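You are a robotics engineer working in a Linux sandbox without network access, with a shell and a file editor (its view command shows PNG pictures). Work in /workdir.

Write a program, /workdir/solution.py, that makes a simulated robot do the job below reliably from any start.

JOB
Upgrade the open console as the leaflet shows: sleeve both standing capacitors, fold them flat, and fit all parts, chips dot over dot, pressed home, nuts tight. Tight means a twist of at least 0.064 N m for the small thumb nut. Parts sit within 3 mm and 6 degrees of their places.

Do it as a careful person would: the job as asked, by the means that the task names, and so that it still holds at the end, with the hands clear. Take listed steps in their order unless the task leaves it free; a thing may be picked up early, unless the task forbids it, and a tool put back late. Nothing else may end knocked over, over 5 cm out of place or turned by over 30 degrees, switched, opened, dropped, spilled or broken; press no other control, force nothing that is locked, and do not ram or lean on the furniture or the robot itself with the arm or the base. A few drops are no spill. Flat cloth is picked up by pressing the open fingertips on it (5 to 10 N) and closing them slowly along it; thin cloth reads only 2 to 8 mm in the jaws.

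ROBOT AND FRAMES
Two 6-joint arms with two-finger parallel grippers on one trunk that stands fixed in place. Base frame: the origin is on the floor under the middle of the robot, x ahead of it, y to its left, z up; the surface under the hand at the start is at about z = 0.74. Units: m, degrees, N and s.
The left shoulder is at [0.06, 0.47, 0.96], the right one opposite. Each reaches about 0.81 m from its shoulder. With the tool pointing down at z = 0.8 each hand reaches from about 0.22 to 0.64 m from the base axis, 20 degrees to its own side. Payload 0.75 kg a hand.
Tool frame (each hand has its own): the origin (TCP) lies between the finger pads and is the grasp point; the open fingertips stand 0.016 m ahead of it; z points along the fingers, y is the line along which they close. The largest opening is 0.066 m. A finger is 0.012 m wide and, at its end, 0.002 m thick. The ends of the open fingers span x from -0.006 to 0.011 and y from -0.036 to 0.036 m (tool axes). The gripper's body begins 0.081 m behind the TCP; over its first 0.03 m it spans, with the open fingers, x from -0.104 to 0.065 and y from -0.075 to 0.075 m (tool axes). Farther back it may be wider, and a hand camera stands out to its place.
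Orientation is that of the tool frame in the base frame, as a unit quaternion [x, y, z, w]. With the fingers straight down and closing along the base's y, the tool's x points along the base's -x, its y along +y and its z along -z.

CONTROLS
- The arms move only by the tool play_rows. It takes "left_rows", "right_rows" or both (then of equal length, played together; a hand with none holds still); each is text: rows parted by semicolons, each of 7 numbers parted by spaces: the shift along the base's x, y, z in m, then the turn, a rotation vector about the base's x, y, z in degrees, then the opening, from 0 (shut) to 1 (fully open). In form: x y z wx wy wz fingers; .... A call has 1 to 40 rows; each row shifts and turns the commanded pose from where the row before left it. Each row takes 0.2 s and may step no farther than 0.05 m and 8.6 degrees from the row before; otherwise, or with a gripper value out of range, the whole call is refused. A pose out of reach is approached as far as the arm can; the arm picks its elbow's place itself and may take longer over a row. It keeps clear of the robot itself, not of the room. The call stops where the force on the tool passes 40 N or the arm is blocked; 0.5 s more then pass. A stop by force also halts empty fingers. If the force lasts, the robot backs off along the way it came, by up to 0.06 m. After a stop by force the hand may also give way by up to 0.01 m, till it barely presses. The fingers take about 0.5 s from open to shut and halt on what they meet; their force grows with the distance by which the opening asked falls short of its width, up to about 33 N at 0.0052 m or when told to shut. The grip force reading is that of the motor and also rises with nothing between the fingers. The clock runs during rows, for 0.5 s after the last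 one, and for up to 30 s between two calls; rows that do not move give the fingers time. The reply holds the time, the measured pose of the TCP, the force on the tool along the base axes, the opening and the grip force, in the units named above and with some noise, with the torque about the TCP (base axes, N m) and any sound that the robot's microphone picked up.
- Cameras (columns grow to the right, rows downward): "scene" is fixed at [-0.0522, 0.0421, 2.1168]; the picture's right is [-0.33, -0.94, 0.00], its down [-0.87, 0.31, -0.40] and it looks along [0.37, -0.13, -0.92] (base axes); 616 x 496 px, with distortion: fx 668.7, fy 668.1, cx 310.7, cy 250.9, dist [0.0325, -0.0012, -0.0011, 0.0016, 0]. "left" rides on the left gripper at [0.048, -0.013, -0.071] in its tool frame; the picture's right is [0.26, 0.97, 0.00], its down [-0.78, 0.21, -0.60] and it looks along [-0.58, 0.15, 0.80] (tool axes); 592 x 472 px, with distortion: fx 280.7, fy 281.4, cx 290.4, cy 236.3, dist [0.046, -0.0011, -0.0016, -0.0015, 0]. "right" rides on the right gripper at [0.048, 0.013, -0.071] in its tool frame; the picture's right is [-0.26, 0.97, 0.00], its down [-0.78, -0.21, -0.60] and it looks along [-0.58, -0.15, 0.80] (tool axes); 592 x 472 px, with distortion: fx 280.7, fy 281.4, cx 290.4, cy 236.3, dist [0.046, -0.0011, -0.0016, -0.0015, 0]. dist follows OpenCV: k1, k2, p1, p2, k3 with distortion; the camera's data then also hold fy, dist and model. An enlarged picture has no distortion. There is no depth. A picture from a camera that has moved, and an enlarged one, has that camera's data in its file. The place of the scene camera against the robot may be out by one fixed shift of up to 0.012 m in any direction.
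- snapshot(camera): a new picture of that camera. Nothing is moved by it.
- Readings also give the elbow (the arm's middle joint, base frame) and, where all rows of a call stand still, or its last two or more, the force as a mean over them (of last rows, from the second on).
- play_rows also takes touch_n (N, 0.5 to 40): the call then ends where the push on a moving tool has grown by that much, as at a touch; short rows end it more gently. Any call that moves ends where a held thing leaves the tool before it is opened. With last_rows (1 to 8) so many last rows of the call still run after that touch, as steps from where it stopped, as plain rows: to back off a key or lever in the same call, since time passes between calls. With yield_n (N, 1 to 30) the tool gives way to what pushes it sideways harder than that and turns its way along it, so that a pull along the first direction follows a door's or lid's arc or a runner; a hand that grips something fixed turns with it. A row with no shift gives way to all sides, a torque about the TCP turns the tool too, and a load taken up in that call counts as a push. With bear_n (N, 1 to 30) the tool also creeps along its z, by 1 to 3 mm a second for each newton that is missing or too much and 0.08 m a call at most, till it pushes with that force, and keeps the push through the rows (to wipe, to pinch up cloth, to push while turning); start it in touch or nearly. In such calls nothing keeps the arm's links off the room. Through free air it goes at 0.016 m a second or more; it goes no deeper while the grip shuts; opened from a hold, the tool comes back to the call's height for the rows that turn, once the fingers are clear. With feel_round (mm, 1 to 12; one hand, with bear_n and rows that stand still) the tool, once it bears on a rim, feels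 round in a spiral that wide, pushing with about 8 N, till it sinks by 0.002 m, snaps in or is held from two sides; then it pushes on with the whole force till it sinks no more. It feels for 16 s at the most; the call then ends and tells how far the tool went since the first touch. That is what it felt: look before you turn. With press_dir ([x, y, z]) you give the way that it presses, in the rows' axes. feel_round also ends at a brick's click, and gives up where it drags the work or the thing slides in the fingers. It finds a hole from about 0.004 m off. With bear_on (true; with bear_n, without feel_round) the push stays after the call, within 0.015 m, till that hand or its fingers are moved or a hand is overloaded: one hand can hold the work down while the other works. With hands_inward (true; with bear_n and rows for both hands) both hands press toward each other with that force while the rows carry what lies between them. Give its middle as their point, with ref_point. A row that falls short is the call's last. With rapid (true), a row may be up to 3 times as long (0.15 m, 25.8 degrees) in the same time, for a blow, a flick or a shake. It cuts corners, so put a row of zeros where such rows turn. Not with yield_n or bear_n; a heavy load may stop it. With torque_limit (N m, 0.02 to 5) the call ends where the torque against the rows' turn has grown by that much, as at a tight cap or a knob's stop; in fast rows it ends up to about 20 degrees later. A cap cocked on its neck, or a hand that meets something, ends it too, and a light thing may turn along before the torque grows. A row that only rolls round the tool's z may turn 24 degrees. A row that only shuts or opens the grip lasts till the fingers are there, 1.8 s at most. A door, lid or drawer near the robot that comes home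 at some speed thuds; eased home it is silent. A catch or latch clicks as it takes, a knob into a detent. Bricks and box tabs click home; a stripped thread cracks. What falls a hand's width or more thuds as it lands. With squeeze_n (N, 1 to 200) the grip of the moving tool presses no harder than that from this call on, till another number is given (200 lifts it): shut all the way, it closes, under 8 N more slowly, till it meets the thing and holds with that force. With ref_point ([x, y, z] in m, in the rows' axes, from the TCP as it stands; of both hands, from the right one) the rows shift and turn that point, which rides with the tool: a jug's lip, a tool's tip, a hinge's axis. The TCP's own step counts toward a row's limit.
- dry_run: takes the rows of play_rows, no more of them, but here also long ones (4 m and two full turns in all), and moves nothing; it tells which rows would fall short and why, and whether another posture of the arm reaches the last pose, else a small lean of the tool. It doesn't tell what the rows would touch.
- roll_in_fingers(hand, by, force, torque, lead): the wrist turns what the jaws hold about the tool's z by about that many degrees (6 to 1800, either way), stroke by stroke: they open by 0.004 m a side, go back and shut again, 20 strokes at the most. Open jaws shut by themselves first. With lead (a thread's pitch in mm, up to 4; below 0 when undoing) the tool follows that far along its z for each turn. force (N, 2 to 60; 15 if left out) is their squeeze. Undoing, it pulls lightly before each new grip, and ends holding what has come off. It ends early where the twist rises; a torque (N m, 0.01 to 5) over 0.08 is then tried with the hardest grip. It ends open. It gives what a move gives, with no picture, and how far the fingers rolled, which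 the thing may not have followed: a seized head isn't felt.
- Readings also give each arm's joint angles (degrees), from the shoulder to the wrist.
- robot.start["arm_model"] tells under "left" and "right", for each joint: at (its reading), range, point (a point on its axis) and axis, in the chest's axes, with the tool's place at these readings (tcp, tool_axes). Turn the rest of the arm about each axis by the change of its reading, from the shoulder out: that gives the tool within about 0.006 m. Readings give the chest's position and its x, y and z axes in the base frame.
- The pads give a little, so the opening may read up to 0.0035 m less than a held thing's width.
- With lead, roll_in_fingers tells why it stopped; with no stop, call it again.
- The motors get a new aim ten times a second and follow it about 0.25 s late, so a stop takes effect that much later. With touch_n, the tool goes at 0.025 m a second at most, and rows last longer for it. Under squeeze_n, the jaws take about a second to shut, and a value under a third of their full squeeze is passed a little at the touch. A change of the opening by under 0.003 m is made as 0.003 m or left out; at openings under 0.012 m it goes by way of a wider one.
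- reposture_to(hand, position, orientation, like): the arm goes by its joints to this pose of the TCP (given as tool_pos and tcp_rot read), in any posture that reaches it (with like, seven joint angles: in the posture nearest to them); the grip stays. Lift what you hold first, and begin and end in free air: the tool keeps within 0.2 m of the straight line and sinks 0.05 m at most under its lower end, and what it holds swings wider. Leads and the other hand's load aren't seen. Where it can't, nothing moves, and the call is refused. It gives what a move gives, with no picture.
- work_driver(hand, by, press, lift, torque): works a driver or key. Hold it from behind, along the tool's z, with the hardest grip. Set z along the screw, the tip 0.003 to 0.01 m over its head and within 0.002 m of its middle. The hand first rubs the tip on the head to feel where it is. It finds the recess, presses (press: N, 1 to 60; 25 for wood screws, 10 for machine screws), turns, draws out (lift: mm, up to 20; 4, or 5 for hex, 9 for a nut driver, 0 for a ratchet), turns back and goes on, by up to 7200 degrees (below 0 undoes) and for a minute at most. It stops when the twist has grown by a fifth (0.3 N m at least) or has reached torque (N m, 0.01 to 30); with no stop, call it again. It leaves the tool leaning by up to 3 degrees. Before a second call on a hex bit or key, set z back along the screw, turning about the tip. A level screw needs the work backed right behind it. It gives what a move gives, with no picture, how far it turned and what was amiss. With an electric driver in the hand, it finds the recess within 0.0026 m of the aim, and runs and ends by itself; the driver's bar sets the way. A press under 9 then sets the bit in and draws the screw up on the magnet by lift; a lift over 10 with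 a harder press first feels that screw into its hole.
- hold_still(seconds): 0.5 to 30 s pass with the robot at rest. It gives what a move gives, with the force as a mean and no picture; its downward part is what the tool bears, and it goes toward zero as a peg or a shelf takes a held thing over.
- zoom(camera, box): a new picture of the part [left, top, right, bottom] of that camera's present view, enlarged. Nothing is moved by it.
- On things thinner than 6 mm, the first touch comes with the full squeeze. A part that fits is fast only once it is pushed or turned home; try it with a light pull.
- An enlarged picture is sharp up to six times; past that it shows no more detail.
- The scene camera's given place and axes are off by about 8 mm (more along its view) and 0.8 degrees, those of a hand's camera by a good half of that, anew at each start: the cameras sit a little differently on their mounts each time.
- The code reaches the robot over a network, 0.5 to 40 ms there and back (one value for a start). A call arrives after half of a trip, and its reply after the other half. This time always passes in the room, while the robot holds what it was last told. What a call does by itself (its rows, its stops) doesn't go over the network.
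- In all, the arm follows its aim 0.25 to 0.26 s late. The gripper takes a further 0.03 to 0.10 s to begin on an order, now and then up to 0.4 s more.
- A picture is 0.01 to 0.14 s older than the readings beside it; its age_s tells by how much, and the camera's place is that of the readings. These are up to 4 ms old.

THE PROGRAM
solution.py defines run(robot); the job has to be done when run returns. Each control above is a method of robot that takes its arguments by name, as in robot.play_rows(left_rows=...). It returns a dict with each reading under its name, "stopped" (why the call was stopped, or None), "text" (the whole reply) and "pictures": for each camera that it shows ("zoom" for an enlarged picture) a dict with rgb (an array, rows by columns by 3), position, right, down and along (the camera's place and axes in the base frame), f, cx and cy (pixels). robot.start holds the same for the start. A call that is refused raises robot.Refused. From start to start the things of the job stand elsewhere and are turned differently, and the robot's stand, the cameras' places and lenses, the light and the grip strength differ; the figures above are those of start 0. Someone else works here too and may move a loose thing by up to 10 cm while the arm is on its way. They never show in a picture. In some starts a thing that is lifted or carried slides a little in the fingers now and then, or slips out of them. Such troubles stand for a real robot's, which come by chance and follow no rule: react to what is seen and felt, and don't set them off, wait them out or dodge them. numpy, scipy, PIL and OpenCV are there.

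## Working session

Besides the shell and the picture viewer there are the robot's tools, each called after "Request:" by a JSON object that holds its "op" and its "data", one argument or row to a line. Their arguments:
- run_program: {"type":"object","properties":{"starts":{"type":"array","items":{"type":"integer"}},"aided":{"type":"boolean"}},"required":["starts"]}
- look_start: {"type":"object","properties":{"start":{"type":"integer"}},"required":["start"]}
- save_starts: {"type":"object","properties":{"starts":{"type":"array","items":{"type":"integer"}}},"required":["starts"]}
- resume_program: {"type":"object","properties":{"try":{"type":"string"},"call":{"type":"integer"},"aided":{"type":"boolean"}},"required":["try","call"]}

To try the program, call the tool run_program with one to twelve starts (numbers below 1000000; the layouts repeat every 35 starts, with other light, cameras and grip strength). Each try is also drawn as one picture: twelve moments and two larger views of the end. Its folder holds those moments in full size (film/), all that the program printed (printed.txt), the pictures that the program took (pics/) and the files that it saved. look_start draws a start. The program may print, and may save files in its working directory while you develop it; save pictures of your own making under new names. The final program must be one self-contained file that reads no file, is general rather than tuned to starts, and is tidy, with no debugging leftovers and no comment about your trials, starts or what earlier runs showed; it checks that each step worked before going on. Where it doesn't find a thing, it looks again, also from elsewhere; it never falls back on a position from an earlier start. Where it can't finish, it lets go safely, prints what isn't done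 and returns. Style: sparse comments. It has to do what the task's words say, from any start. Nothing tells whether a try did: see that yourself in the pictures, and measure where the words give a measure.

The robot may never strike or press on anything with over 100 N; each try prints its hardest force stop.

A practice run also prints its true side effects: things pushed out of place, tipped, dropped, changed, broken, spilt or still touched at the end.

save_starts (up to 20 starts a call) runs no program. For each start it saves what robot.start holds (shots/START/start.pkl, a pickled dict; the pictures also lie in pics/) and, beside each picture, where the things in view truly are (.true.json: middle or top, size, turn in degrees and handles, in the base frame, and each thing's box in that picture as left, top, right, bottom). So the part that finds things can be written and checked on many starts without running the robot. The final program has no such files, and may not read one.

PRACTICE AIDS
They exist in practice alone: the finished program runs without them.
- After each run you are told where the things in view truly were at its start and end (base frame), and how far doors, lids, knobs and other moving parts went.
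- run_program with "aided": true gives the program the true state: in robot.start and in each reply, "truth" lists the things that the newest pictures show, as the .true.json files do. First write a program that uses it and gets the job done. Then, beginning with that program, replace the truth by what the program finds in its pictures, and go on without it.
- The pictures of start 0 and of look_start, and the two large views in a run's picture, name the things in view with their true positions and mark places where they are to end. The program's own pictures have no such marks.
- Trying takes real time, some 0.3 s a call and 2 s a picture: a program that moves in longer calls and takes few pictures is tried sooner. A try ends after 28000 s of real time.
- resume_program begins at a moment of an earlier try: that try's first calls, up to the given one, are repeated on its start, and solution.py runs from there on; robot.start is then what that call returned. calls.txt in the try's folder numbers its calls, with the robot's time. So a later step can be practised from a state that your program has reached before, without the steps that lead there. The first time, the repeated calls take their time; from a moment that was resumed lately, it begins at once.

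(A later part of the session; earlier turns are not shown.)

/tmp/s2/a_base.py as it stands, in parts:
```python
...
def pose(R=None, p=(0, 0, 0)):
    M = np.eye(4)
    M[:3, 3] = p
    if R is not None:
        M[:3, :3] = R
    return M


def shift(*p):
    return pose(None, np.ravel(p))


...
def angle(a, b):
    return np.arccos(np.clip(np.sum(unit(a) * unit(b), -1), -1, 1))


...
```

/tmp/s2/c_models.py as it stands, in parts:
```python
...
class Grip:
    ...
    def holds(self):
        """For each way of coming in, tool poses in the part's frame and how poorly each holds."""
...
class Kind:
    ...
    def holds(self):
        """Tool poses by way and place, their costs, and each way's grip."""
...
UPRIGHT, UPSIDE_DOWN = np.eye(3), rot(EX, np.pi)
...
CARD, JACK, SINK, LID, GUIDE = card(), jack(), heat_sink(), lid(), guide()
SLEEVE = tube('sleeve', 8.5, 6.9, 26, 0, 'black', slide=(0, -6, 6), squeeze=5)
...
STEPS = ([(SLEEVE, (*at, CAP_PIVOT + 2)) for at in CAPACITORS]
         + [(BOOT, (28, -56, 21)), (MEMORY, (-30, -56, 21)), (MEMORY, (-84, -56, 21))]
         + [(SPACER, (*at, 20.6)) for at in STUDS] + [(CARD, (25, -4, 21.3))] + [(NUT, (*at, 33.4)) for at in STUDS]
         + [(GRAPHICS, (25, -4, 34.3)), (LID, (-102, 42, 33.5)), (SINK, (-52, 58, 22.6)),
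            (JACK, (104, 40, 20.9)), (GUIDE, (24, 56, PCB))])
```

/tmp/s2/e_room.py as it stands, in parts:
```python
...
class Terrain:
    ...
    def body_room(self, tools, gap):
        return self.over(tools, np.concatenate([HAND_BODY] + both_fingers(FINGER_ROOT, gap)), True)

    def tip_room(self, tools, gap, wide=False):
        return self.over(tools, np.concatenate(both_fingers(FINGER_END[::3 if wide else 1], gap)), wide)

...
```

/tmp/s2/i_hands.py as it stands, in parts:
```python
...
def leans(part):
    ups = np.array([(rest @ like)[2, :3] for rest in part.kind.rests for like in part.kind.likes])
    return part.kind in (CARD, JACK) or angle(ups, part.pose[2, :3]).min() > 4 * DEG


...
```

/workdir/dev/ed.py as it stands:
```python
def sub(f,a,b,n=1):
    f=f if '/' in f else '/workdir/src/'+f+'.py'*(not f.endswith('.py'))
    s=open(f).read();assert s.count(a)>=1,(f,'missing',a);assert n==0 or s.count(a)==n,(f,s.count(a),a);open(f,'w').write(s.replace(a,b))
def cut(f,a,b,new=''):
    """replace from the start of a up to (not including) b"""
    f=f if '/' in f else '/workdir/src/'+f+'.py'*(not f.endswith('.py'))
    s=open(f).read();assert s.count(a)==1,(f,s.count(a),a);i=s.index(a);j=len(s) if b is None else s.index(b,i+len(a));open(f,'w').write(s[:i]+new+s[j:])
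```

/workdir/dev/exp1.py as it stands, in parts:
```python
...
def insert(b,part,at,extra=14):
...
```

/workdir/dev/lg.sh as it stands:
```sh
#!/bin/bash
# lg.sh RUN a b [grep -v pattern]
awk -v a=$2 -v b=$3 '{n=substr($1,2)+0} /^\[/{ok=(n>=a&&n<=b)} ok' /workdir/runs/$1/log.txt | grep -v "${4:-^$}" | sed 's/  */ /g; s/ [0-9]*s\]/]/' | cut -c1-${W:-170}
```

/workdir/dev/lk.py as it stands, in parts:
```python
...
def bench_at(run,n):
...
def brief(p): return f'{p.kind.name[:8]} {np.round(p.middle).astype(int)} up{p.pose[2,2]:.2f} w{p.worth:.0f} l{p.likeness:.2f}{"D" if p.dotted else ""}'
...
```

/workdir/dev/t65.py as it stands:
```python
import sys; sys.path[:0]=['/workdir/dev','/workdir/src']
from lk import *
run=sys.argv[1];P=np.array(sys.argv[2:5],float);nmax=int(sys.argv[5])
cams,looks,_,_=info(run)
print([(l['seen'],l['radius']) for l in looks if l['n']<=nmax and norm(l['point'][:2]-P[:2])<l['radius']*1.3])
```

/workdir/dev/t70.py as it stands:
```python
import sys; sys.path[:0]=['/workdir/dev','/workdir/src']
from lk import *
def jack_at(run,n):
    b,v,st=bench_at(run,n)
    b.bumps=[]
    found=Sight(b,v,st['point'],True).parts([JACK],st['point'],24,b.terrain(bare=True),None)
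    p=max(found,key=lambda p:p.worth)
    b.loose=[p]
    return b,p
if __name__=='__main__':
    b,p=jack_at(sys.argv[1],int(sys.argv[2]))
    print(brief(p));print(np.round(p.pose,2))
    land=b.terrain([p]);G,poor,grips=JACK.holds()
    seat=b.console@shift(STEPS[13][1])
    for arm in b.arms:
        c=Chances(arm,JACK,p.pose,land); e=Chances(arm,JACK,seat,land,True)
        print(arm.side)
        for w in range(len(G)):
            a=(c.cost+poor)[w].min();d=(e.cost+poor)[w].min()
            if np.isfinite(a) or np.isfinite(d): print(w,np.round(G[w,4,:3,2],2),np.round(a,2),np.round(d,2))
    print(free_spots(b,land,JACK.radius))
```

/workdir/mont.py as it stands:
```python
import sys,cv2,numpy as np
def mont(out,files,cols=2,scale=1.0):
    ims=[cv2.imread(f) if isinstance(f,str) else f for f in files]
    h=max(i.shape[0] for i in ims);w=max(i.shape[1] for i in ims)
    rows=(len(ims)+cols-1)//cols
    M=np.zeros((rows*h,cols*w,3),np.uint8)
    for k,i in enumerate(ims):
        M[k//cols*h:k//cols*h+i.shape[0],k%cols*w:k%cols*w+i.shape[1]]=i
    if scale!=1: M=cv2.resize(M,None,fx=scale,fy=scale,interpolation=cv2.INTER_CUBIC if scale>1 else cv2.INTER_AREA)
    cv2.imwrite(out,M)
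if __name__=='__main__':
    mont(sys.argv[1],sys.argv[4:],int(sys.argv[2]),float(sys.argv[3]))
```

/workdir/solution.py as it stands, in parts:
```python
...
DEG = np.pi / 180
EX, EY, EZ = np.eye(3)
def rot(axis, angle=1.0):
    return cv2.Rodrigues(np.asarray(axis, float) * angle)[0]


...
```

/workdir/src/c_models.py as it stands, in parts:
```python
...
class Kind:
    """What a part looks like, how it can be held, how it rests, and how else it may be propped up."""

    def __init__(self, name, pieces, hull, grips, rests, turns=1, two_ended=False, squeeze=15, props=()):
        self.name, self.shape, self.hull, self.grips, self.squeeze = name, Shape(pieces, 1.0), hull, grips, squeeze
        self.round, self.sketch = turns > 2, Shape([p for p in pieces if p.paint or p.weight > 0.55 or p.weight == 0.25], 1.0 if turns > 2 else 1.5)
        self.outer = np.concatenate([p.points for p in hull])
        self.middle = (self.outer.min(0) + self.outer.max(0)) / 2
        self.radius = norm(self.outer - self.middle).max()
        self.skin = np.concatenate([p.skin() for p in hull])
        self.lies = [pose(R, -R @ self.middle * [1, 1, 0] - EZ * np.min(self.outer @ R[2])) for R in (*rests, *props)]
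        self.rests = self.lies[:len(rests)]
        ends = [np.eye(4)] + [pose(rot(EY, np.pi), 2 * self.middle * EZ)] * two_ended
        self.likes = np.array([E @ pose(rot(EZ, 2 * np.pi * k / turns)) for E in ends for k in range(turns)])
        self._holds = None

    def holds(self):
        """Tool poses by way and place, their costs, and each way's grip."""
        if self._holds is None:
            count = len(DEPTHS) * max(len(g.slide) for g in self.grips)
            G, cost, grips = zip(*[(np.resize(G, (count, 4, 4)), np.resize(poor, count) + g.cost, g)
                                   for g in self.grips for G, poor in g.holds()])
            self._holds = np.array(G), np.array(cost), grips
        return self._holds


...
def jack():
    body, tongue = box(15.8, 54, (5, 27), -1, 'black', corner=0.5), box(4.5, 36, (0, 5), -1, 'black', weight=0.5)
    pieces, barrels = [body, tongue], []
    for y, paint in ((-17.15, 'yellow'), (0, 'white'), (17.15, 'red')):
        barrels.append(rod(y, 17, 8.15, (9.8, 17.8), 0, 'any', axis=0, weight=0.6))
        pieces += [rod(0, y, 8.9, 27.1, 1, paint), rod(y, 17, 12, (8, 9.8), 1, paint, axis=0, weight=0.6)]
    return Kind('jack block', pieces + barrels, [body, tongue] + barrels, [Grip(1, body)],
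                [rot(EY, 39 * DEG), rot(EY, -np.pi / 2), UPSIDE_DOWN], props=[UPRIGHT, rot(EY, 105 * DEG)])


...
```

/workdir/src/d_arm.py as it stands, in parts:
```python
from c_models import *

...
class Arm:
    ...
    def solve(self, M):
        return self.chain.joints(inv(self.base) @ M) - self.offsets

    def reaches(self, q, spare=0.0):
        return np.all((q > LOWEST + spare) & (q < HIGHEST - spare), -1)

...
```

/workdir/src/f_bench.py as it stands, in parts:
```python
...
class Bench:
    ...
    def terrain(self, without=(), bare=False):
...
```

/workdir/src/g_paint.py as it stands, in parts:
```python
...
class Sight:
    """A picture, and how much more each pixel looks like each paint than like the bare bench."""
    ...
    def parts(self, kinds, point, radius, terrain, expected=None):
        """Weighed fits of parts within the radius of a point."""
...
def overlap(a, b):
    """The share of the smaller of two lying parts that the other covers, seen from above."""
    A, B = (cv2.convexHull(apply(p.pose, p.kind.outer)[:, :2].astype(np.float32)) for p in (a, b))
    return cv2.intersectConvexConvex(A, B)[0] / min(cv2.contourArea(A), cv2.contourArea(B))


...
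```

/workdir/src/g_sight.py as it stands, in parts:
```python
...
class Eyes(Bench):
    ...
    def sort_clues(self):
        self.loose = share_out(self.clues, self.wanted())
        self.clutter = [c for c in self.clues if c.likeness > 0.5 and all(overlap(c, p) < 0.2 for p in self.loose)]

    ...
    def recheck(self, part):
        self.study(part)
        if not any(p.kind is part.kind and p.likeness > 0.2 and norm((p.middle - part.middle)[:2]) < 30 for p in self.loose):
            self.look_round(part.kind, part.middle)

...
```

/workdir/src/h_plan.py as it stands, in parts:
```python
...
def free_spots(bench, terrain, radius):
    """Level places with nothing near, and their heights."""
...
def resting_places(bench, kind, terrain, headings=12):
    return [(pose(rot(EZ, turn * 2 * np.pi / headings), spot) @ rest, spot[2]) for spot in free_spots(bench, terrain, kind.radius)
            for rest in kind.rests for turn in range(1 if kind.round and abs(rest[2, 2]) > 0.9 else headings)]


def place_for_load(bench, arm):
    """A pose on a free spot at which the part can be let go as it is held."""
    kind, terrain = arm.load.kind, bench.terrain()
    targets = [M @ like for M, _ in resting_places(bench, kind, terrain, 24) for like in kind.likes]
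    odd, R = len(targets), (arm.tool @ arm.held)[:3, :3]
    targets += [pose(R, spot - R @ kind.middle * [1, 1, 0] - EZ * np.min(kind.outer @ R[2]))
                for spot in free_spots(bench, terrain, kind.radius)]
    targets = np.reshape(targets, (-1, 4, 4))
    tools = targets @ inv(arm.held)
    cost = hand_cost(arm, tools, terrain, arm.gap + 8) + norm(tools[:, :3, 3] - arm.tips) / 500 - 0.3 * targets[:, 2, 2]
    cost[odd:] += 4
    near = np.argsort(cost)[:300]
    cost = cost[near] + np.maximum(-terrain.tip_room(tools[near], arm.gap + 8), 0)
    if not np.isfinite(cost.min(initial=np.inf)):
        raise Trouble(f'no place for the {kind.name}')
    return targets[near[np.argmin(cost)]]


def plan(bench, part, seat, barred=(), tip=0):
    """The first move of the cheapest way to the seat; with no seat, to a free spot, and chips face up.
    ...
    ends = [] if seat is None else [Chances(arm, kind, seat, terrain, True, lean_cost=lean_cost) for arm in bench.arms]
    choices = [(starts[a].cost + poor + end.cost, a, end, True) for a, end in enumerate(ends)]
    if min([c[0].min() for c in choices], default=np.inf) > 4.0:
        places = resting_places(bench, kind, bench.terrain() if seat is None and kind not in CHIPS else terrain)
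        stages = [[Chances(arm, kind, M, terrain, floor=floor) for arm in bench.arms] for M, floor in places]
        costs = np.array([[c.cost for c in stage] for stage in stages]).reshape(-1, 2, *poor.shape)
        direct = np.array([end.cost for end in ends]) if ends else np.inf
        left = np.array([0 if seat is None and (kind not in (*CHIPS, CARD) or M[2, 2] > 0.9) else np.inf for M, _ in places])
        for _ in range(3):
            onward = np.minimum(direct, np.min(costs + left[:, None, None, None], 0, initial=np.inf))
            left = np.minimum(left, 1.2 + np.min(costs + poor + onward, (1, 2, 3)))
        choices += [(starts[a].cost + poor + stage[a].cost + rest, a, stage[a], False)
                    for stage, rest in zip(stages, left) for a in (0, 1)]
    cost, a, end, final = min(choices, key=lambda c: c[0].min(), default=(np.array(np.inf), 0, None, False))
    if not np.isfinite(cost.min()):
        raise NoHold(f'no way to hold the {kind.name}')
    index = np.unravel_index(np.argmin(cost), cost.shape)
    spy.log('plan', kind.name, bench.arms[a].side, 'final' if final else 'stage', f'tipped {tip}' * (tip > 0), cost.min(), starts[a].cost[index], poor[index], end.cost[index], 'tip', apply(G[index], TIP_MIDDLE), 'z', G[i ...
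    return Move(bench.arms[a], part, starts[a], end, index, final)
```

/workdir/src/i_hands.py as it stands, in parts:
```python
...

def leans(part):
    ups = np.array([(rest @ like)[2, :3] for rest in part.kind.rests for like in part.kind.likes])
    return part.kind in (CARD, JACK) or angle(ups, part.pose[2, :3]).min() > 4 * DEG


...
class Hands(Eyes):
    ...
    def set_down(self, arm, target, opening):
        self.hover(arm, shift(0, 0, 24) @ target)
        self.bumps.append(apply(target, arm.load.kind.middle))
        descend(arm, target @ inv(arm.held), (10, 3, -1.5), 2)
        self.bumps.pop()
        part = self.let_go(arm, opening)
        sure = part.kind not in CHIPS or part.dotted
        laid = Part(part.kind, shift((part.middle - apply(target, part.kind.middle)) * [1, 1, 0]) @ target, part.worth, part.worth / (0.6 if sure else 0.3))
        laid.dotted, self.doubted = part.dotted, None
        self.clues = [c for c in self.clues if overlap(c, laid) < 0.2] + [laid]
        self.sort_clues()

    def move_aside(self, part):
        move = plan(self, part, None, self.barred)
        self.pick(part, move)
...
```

```bash
cd /workdir; python3 - <<'E'
import sys; sys.path.insert(0,'/workdir/dev')
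from ed import *
sub('c_models','''    """What a part looks like, how it can be held, how it rests, and how else it may be propped up."""

    def __init__(self, name, pieces, hull, grips, rests, turns=1, two_ended=False, squeeze=15, props=()):''','''    """What a part looks like and how it can be held; how it rests, may be propped up, or topples into a rest."""

    def __init__(self, name, pieces, hull, grips, rests, turns=1, two_ended=False, squeeze=15, props=(), topples=()):''')
sub('c_models','''        self.lies = [pose(R, -R @ self.middle * [1, 1, 0] - EZ * np.min(self.outer @ R[2])) for R in (*rests, *props)]
        self.rests = self.lies[:len(rests)]
''','''        self.rests, self.lies, self.releases = ([self.laid(R) for R in (*rests, *more)] for more in ((), props, topples))
''')
sub('c_models','''        self._holds = None

''','''        self._holds = None

    def laid(self, R):
        """The pose that has the part turned by R, with its middle over the origin and its lowest point level with it."""
        return pose(R, -R @ self.middle * [1, 1, 0] - EZ * np.min(self.outer @ R[2]))

    def steady(self, M):
        ups = np.array([(rest @ like)[2, :3] for rest in self.rests for like in self.likes])
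        return angle(ups, M[2, :3]).min() < 4 * DEG

''')
sub('c_models','''UPSIDE_DOWN], props=[UPRIGHT, rot(EY, 105 * DEG)])''','''UPSIDE_DOWN],
                props=[UPRIGHT, rot(EY, 105 * DEG)], topples=[rot(EY, 18 * DEG)])''')
sub('h_plan','''            for rest in kind.rests for turn''','''            for rest in kind.releases for turn''')
sub('h_plan','''    targets += [pose(R, spot - R @ kind.middle * [1, 1, 0] - EZ * np.min(kind.outer @ R[2]))
                for spot in free_spots(bench, terrain, kind.radius)]
''','''    targets += [shift(spot) @ kind.laid(R) for spot in free_spots(bench, terrain, kind.radius)]
''')
sub('h_plan','''        for _ in range(3):
            onward''','''        fees = np.array([0.0 if kind.steady(M) else 0.8 for M, _ in places])
        left = left + fees
        for _ in range(3):
            onward''')
sub('h_plan','''left = np.minimum(left, 1.2 + np.min(''','''left = np.minimum(left, 1.2 + fees + np.min(''')
sub('i_hands','''def leans(part):
    ups = np.array([(rest @ like)[2, :3] for rest in part.kind.rests for like in part.kind.likes])
    return part.kind in (CARD, JACK) or angle(ups, part.pose[2, :3]).min() > 4 * DEG
''','''def leans(part):
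    return part.kind in (CARD, JACK) or not part.kind.steady(part.pose)
''')
sub('i_hands','''        self.clues = [c for c in self.clues if overlap(c, laid) < 0.2] + [laid]
        self.sort_clues()
''','''        self.clues = [c for c in self.clues if overlap(c, laid) < 0.2] + [laid]
        self.sort_clues()
        if not part.kind.steady(target):
            self.recheck(laid)
''')
E
cat > dev/t73.py <<'E'
import sys; sys.path[:0]=['/workdir/dev','/workdir/src']
from t70 import *
import time
b,p=jack_at(sys.argv[1],int(sys.argv[2]))
seat=b.console@shift(STEPS[13][1])
spy.log=lambda *a:print(*[np.round(x,2) if not isinstance(x,str) else x for x in a])
for k in range(5):
    t=time.time();m=plan(b,p,seat);print(time.time()-t,np.round(m.target[:3],2).tolist())
    if m.final:break
    p.pose=m.target
    if not JACK.steady(p.pose): p.pose=shift(p.middle*[1,1,0]+[0,0,745])@pose(p.pose[:3,:3]@rot(EY,-18*DEG))@JACK.rests[0]
E
python3 dev/t73.py 020_start29 1054; python3 dev/sm.py 020_start15; W=200 dev/lg.sh 020_start15 205 300 "descend|feel"
```

```text
plan jack block right stage  7.73 0.11 0.04 0.16 tip [ 0.46  0.   15.94] z [-0.99  0.    0.13] y [0. 1. 0.]
1.2858927249908447 [[-0.0, -0.87, 0.5, 361.25], [0.0, -0.5, -0.87, -222.31], [1.0, 0.0, 0.0, 752.9]]
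plan jack block right stage  6.22 2.54 0.02 1.01 tip [ 1.35  0.   18.34] z [-0.5   0.   -0.87] y [0. 1. 0.]
1.2227818965911865 [[0.82, 0.5, 0.27, 360.31], [-0.48, 0.87, -0.15, -229.56], [-0.31, 0.0, 0.95, 745.7]]
plan jack block right final  0.62 0.11 0.02 0.48 tip [-1.35  0.   18.34] z [ 0.5   0.   -0.87] y [0. 1. 0.]
0.07260298728942871 [[1.0, -0.1, 0.0, 552.98], [0.1, 1.0, 0.0, -37.53], [0.0, 0.0, 1.0, 765.59]]
== 020_start15
 0 sleeve  378s @171:Lf3.92 left=1.64 seen [0.55 0.98 1.75] in(0.88)
 1 sleeve FAILED 1347s @216:Lf4.11 <<229 stopped in row 20 (left hand): the held thing left the tool; the commanded pose is>> st LOOK st @263:Lf2.61 <<266 the sleeve does not lie as it seemed to>> st LOOK st @288:Rs1.25 SEARCH SEARCH TIGHT SEARCH @430:Rs1.25 SEARCH NO st NO st NO SEARCH SEARCH NO st NO st NO SEARCH SEARCH SEARCH TIGHT st <<699 no sleeve was found>>
 2 boot  241s fold[0.82 0.33 0.26 0.22 0.26 0.29] @711:Ls8.35 st @734:Ls6.7 st @757:Ls2.29 @777:Ls2.18 @798:Rf0.49~ left=1.0 p10 p18 p24 in(0.75) p12 p20!
 3 memory  118s @851:Ls8.73 @873:Lf1.64 <<876 the memory chip does not lie as it seemed to>> st @879:Lf1.0 left=0.74 p10 p18 p24 in(0.87) p12!
 4 memory  151s st @934:Ls6.98 st @958:Ls2.31 <<961 the memory chip does not lie as it seemed to>> st @966:Ls2.35 <<969 the memory chip lies the other way round>> @971:Ls4.01 @991:Lf0.55 left=0.9 p10 p18!
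 5 spacer  59s @1025:Rf0.65~ left=-1.09 seen [-0.88 0.67 -1.01] in(0.77)
 6 spacer  48s @1069:Rf0.44 left=-0.71 seen [-0.28 0.71 -0.65] in(0.87)
 7 upgrad  46s @1113:Rf1.33 left=0.69 p10 p18!
 8 thumb  197s @1151:Rf0.73 left=3.56 STAYED | | | | | | tw0.14 tw0.14 | tw0.18 tw0.16 tw0.2 tw0.17 tw0.22 tw0.16
 9 thumb  209s @1274:Rf0.45~ left=5.12 STAYED | | | | | | | tw0.17 tw0.14 tw0.15 tw0.27 tw0.2 tw0.22 tw0.15
10 graphi  43s @1403:Rf0.55 left=1.5 p10 p18!
11 modula  43s @1437:Lf0.67 left=0.19
12 heat  53s @1473:Rf1.49 left=-0.41 seen [-0.34 0.2 -0.16] in(0.6)
13 jack  81s @1516:Rs3.06 @1536:Rf0.63 left=1.0 p10!
14 cartri  44s @1571:Rf0.49~ left=0.07 seen [-0.37 0.63 0.29] in(0.96)
 1 sleeve FAILED 464s in(0.55) in(0.96) SEARCH NO st NO st NO SEARCH NO st NO st NO SEARCH SEARCH SEARCH SEARCH SEARCH SEARCH NO st
 END ['fit the sleeve', 'fold a capacitor'] cpu 1199 s, 370 MB
[205] feel 2.5 [-0.09 0.11 4.51] 0.0 4.6
[206] feel -1.5 [ 0.73 -0.63 1.64] 0.0 6.7
[207] feel -3.5 [ 0.9 -0.73 1.68] 2.04 6.2
[208] feel -5.5 [ 1.2 -0.72 1.64] 4.0 7.0
[208] left sleeve 1.64
[210] held 0.9 70.55 [ 0.41 -0.03 0.33 -0.03 -3.67 -0.1 ] 8.0
[211] console 0.84 367.85 [ 0.19 -0.17 -0.04 0.12 -0.03 -0.03]
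[211] seen at [0.55 0.98 1.75]
[216] console 0.82 437.7 [ 0.24 0.26 -0.02 0.05 -0.13 -0.05]
[216] in place sleeve 0.88 [ 1.82 -0.2 0.59] 3.51 None
[216] STEP 0 sleeve True
[216] plan sleeve left final 4.11 1.93 0.99 1.19 tip [ 2.63 0. 21.02] z [-0.79 0. -0.61] y [0. 1. 0.]
[219] confirm sleeve 0.93 [ 0.51 -0.22 0.83 -0. 0.06 -0. ] own 628.93 2.76 [('memory chip', 87), ('memory chip', 87)] False
[222] refit sleeve 0.93 [ 0.19 -0.11 0.61 -0. 0.22 -0. ]
[223] descend 6.0 [ 3.43 -1.47 1.39]
[224] descend 6.0 [ 1.11 0.1 -1.3 ]
[225] descend 3 [1.19 0.23 0.15]
[226] descend 0 [0.08 0.59 0.32]
[226] at grasp 1.43 [0.08 0.59 0.32]
[227] gripped 7.8 8.5 20.1
[229] TROUBLE stopped in row 20 (left hand): the held thing left the tool; the commanded pose is now the measured one
[233] console 0.84 1820.08 [ 0. -0. -0.19 0.25 -0.03 0. ]
[236] study sleeve [481.03 11.09 765. ]
[236] look round sleeve [481.03 11.09 887.16]
[254] console 0.78 1193.38 [-0. -0.61 -0.11 0. 0.16 -0.05]
[255] descend 12 [ 0.08 -0.16 1.2 ]
[256] descend 4 [ 0.88 -0.13 0.93]
[257] descend -1 [ 0.93 0.4 -0.73]
[258] stand up 6.0
[263] study sleeve [273.84 -40.05 745. ] sleeve [274.56 -41.44 744.39] up -0.00 worth 83 like 0.30 False;
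[263] plan sleeve left final 2.61 1.22 0.2 1.2 tip [-0.1 0. 13.07] z [ 0.79 0. -0.61] y [-0. -1. -0.]
[266] confirm sleeve 0.39 [ 0.25 0.88 2.46 -0.19 0.13 -0. ] own 16.06 0.07 [('boot chip', 468), ('boot chip', 468), ('memory chip', 217), ('graphics chip', 165), ('graphics chip', 337), ('graphics chi
[266] TROUBLE the sleeve does not lie as it seemed to
[269] study sleeve [274.56 -41.44 745. ] heat sink [277.17 -39.89 752.43] up 1.00 worth 590 like 1.12 False;
[269] look round sleeve [274.56 -41.44 744.39]
[288] study sleeve [ 602.08 -224.99 745. ]
[288] plan upgrade card right stage 1.25 0.08 1.09 0.08 tip [ 0. 0. 10.9] z [ 0. 0. -1.] y [0. 1. 0.]
[291] confirm upgrade card 0.85 [ 0.33 -0.19 0.49 -1.58 0.79 0.01] own 6296.43 1.31 [('upgrade card', 5510), ('upgrade card', 870), ('upgrade card', 787)] False
[294] refit upgrade card 0.84 [-0.02 -0. 0.06 -0.01 -0.01 0.15]
[295] descend 10.12 [0.69 1.28 1.29]
[296] descend 3 [0.06 0.85 0.57]
[297] descend 0 [-0.03 0.78 0.82]
[297] at grasp 10.75 [-0.03 0.78 0.82]
[298] gripped 19.2 20.0 13.6
```

```bash
cd /workdir; grep -n "sleeve" runs/020_start15/log.txt | sed -n '18,60p' | cut -c1-200; python3 dev/t65.py 020_start15 662 -87 744 720
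```

```text
95:[266 520s] confirm sleeve 0.39 [ 0.25  0.88  2.46 -0.19  0.13 -0.  ] own 16.06 0.07 [('boot chip', 468), ('boot chip', 468), ('memory chip', 217), ('graphics chip', 165), ('graphics chip', 337), ('
96:[266 520s] TROUBLE the sleeve does not lie as it seemed to
97:[269 530s] study sleeve [274.56 -41.44 745.  ] heat sink [277.17 -39.89 752.43] up 1.00 worth 590 like 1.12 False;
98:[269 530s] look round sleeve [274.56 -41.44 744.39]
99:[288 591s] study sleeve [ 602.08 -224.99  745.  ]
112:[311 626s] search sleeve 1 1
113:[314 634s] search sleeve 2 32
115:[411 902s] search sleeve 3 6
128:[453 1012s] search sleeve 4 14
129:[487 1092s] no hold sleeve [660.74 -89.51 744.31] 0 3.59
130:[491 1112s] study sleeve [660.74 -89.51 745.  ] sleeve [661.11 -89.68 744.59] up -0.01 worth 156 like 2.62 False;
131:[491 1112s] no hold sleeve [661.11 -89.68 744.59] 1 2.62
132:[494 1122s] study sleeve [661.11 -89.68 745.  ] sleeve [660.75 -89.38 744.21] up -0.00 worth 166 like 2.63 False;
133:[494 1122s] no hold sleeve [660.75 -89.38 744.21] 2 2.63
134:[494 1122s] search sleeve 4 3
135:[503 1148s] search sleeve 5 27
136:[550 1285s] no hold sleeve [661.68 -84.83 743.98] 0 1.81
137:[553 1300s] study sleeve [661.68 -84.83 745.  ] sleeve [660.9  -89.53 744.15] up 0.00 worth 158 like 2.58 False;
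138:[553 1300s] no hold sleeve [660.9  -89.53 744.15] 1 2.58
139:[556 1312s] study sleeve [660.9  -89.53 745.  ] sleeve [660.86 -89.27 744.2 ] up 0.00 worth 157 like 2.83 False;
140:[556 1312s] no hold sleeve [660.86 -89.27 744.2 ] 2 2.83
141:[556 1312s] search sleeve 5 12
142:[592 1415s] search sleeve 6 2
143:[598 1432s] search sleeve 7 32
145:[699 1725s] study sleeve [ 587.55 -412.16  745.  ]
146:[699 1725s] TROUBLE no sleeve was found
147:[699 1725s] STEP 1 sleeve False
168:[737 1794s] confirm boot chip 0.84 [-0.15 -0.25  0.01  0.22 -0.55  0.36] own 670.95 1.45 [('sleeve', 101), ('sleeve', 61), ('boot chip', 667), ('memory chip', 474), ('memory chip', 474), ('memory 
242:[855 1978s] confirm memory chip 0.62 [-0.64 -0.46  0.32 -0.68 -0.01 -0.38] own 457.6 0.89 [('sleeve', 141), ('memory chip', 181), ('memory chip', 187), ('memory chip', 506)] False
255:[876 2010s] confirm memory chip 0.37 [-0.12 -1.01  1.18  0.52  0.5   0.1 ] own 71.86 0.13 [('sleeve', 312), ('memory chip', 172), ('memory chip', 185), ('memory chip', 185), ('memory chip', 309), 
259:[882 2029s] confirm memory chip 0.85 [ 0.44 -0.15  0.67 -0.31 -2.11 -0.99] own 632.14 1.09 [('sleeve', 37), ('memory chip', 209), ('memory chip', 451), ('memory chip', 143), ('memory chip', 143)] 
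296:[937 2097s] confirm memory chip 0.73 [ 0.04  0.01  0.36 -0.5  -0.21 -0.06] own 592.97 1.16 [('sleeve', 120), ('memory chip', 227), ('memory chip', 214), ('memory chip', 637)] False
328:[994 2200s] confirm memory chip 0.85 [-0.08 -0.92 -0.34  0.05  0.11 -4.61] own 985.79 1.76 [('sleeve', 138), ('memory chip', 377), ('memory chip', 590), ('memory chip', 590), ('graphics chip', 123
606:[1406 2799s] confirm graphics chip 0.83 [-0.24  0.61 -0.43 -0.11  0.22  0.03] own 971.89 1.19 [('sleeve', 94), ('graphics chip', 358), ('graphics chip', 566), ('graphics chip', 566), ('heat sink',
652:[1477 2890s] confirm heat sink 0.55 [0.21 0.1  0.27 0.02 0.02 0.29] own 322.64 0.78 [('sleeve', 88), ('sleeve', 87), ('heat sink', 122), ('heat sink', 182)] False
684:[1519 2942s] confirm jack block 0.7 [ 2.12  1.35 -0.26 -0.74 -6.22  1.28] own 1667.33 0.91 [('sleeve', 36), ('jack block', 353)] False
696:[1539 2973s] confirm jack block 0.8 [ 1.48 -0.07 -0.75  0.11  0.07 -0.08] own 2273.65 1.32 [('sleeve', 115), ('sleeve', 59), ('jack block', 319), ('jack block', 317), ('jack block', 381)] False
719:[1574 3018s] confirm cartridge guide 0.92 [-0.05 -1.25  0.38  0.09 -0.06 -0.2 ] own 1839.46 0.88 [('sleeve', 58), ('sleeve', 31), ('cartridge guide', 691)] False
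754:[1618 3065s] search sleeve 1 4
755:[1627 3078s] no hold sleeve [659.14 -75.47 744.05] 0 1.32
756:[1630 3086s] study sleeve [659.14 -75.47 745.  ] sleeve [659.56 -75.87 743.75] up -0.02 worth 87 like 1.42 False;
757:[1630 3086s] no hold sleeve [659.56 -75.87 743.75] 1 1.42
758:[1633 3095s] study sleeve [659.56 -75.87 745.  ] sleeve [660.82 -89.31 744.11] up 0.00 worth 166 like 2.56 False;
[(94, 80), (161, 42), (165, 42), (353, 70), (487, 42), (491, 24), (494, 24), (497, 42), (550, 80), (553, 24), (556, 24), (637, 70)]
```

```bash
cd /workdir; python3 mont.py /tmp/m.png 3 0.8 $(ls runs/020_start15/dbg/*{0487,0491,0494,0353,0550,0229,0222}_* 2>/dev/null || ls runs/020_start15/dbg | head -3); ls runs/020_start15/dbg | grep -E "^0?(487|491|494|353|550|222)"
```

```text
0222_refit.jpg
0353_look.jpg
0487_look.jpg
0491_look.jpg
0494_look.jpg
0550_look.jpg[ WARN:0@0.045] global loadsave.cpp:275 findDecoder imread_('0013_find.jpg'): can't open/read file: check file path/integrity
[ WARN:0@0.045] global loadsave.cpp:275 findDecoder imread_('0036_find.jpg'): can't open/read file: check file path/integrity
[ WARN:0@0.045] global loadsave.cpp:275 findDecoder imread_('0066_look.jpg'): can't open/read file: check file path/integrity
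Traceback (most recent call last):
  File "/workdir/mont.py", line 12, in <module>
    mont(sys.argv[1],sys.argv[4:],int(sys.argv[2]),float(sys.argv[3]))
    ~~~~^^^^^^^^^^^^^^^^^^^^^^^^^^^^^^^^^^^^^^^^^^^^^^^^^^^^^^^^^^^^^^
  File "/workdir/mont.py", line 4, in mont
    h=max(i.shape[0] for i in ims);w=max(i.shape[1] for i in ims)
  File "/workdir/mont.py", line 4, in <genexpr>
    h=max(i.shape[0] for i in ims);w=max(i.shape[1] for i in ims)
          ^^^^^^^
AttributeError: 'NoneType' object has no attribute 'shape'
```

View /tmp/m.png

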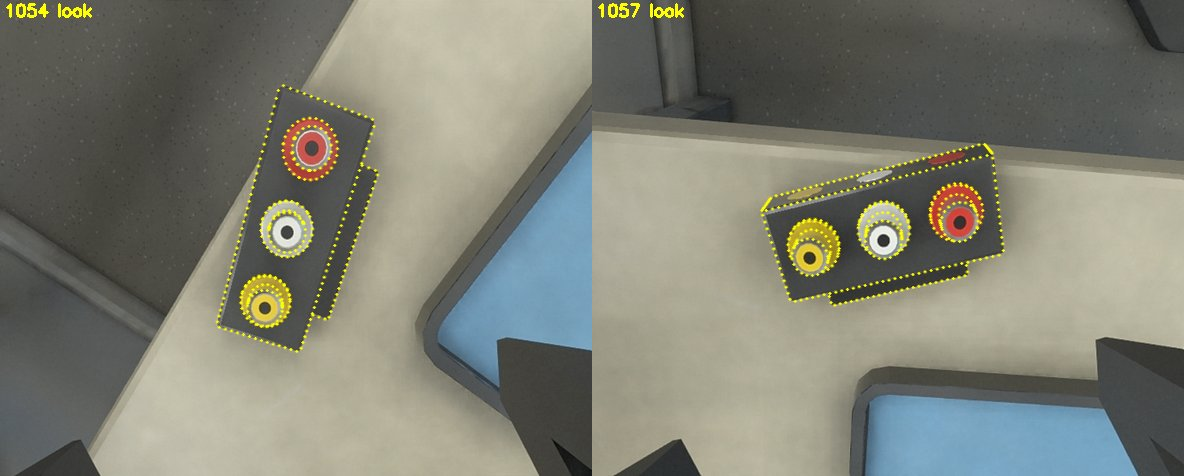

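```bash
cd /workdir; python3 mont.py /tmp/m.png 3 0.8 runs/020_start15/dbg/{0222_refit,0353_look,0487_look,0491_look,0494_look,0550_look}.jpg
```

```text
(no output)
```

View /tmp/m.png

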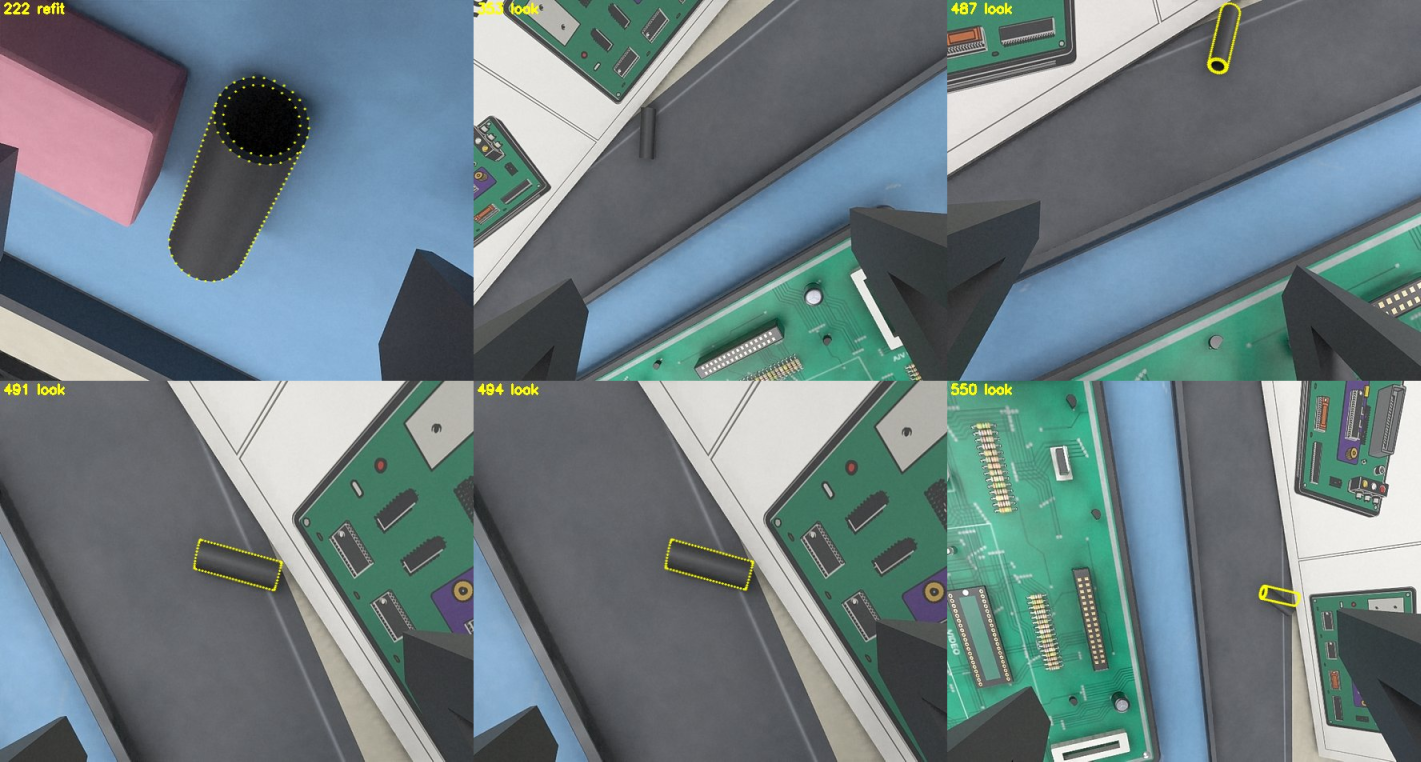

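```bash
cd /workdir; cat > dev/t74.py <<'E'
import sys; sys.path[:0]=['/workdir/dev','/workdir/src']
from lk import *
def part_at(run,n,kind):
    b,v,st=bench_at(run,n)
    b.bumps=[]
    found=Sight(b,v,st['point'],True).parts([kind],st['point'],24,b.terrain(bare=True),None)
    p=max(found,key=lambda p:p.worth)
    b.loose=[p]
    return b,p
if __name__=='__main__':
    b,p=part_at('020_start15',491,SLEEVE)
    print(brief(p),np.round(p.pose,2),np.round(b.leaflet,2),np.round(b.mat,1))
    land=b.terrain([p]);G,poor,grips=SLEEVE.holds();arm=b.arms[0]
    for width in (8.5,26):
        ways=[w for w,g in enumerate(grips) if abs(g.width-width)<.1]
        T=((p.pose@SLEEVE.likes)[:,None]@G[ways,4]).reshape(-1,4,4)
        T=T[T[:,2,2]<-.3]
        q=arm.solve(T);ok=arm.reaches(q,.5*DEG)&arm.reaches(arm.solve(shift(0,0,30)@T),.5*DEG)
        print(width,len(T),ok.sum());T=T[ok]
        r=land.body_room(T,width+10);T=T[r>4];print(len(T))
        for t in sorted(T,key=lambda t:abs(t[2,1]))[:14]:
            print(np.round(t[:3,1],2),np.round(t[:3,2],2),np.round(arm.solve(t)/DEG),[round(float(land.tip_room(t[None],width+m)[0]),1) for m in(0,3.2,6.4,10)])
E
python3 dev/t74.py
```

```text
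sleeve [660 -76 744] up-0.02 w88 l1.45 [[ -0.01  -0.79   0.61 651.92]
 [ -0.02   0.61   0.79 -86.57]
 [ -1.     0.    -0.02 744.06]
 [  0.     0.     0.     1.  ]] [[  0.99  -0.15   0.   659.62]
 [  0.15   0.99   0.   -14.13]
 [  0.     0.     1.   740.  ]
 [  0.     0.     0.     1.  ]] [[  1.    0.    0.  455.4]
 [ -0.    1.    0.  -50.4]
 [  0.    0.    1.  745. ]
 [  0.    0.    0.    1. ]]
8.5 1256 12
0
26 1824 0
0
```

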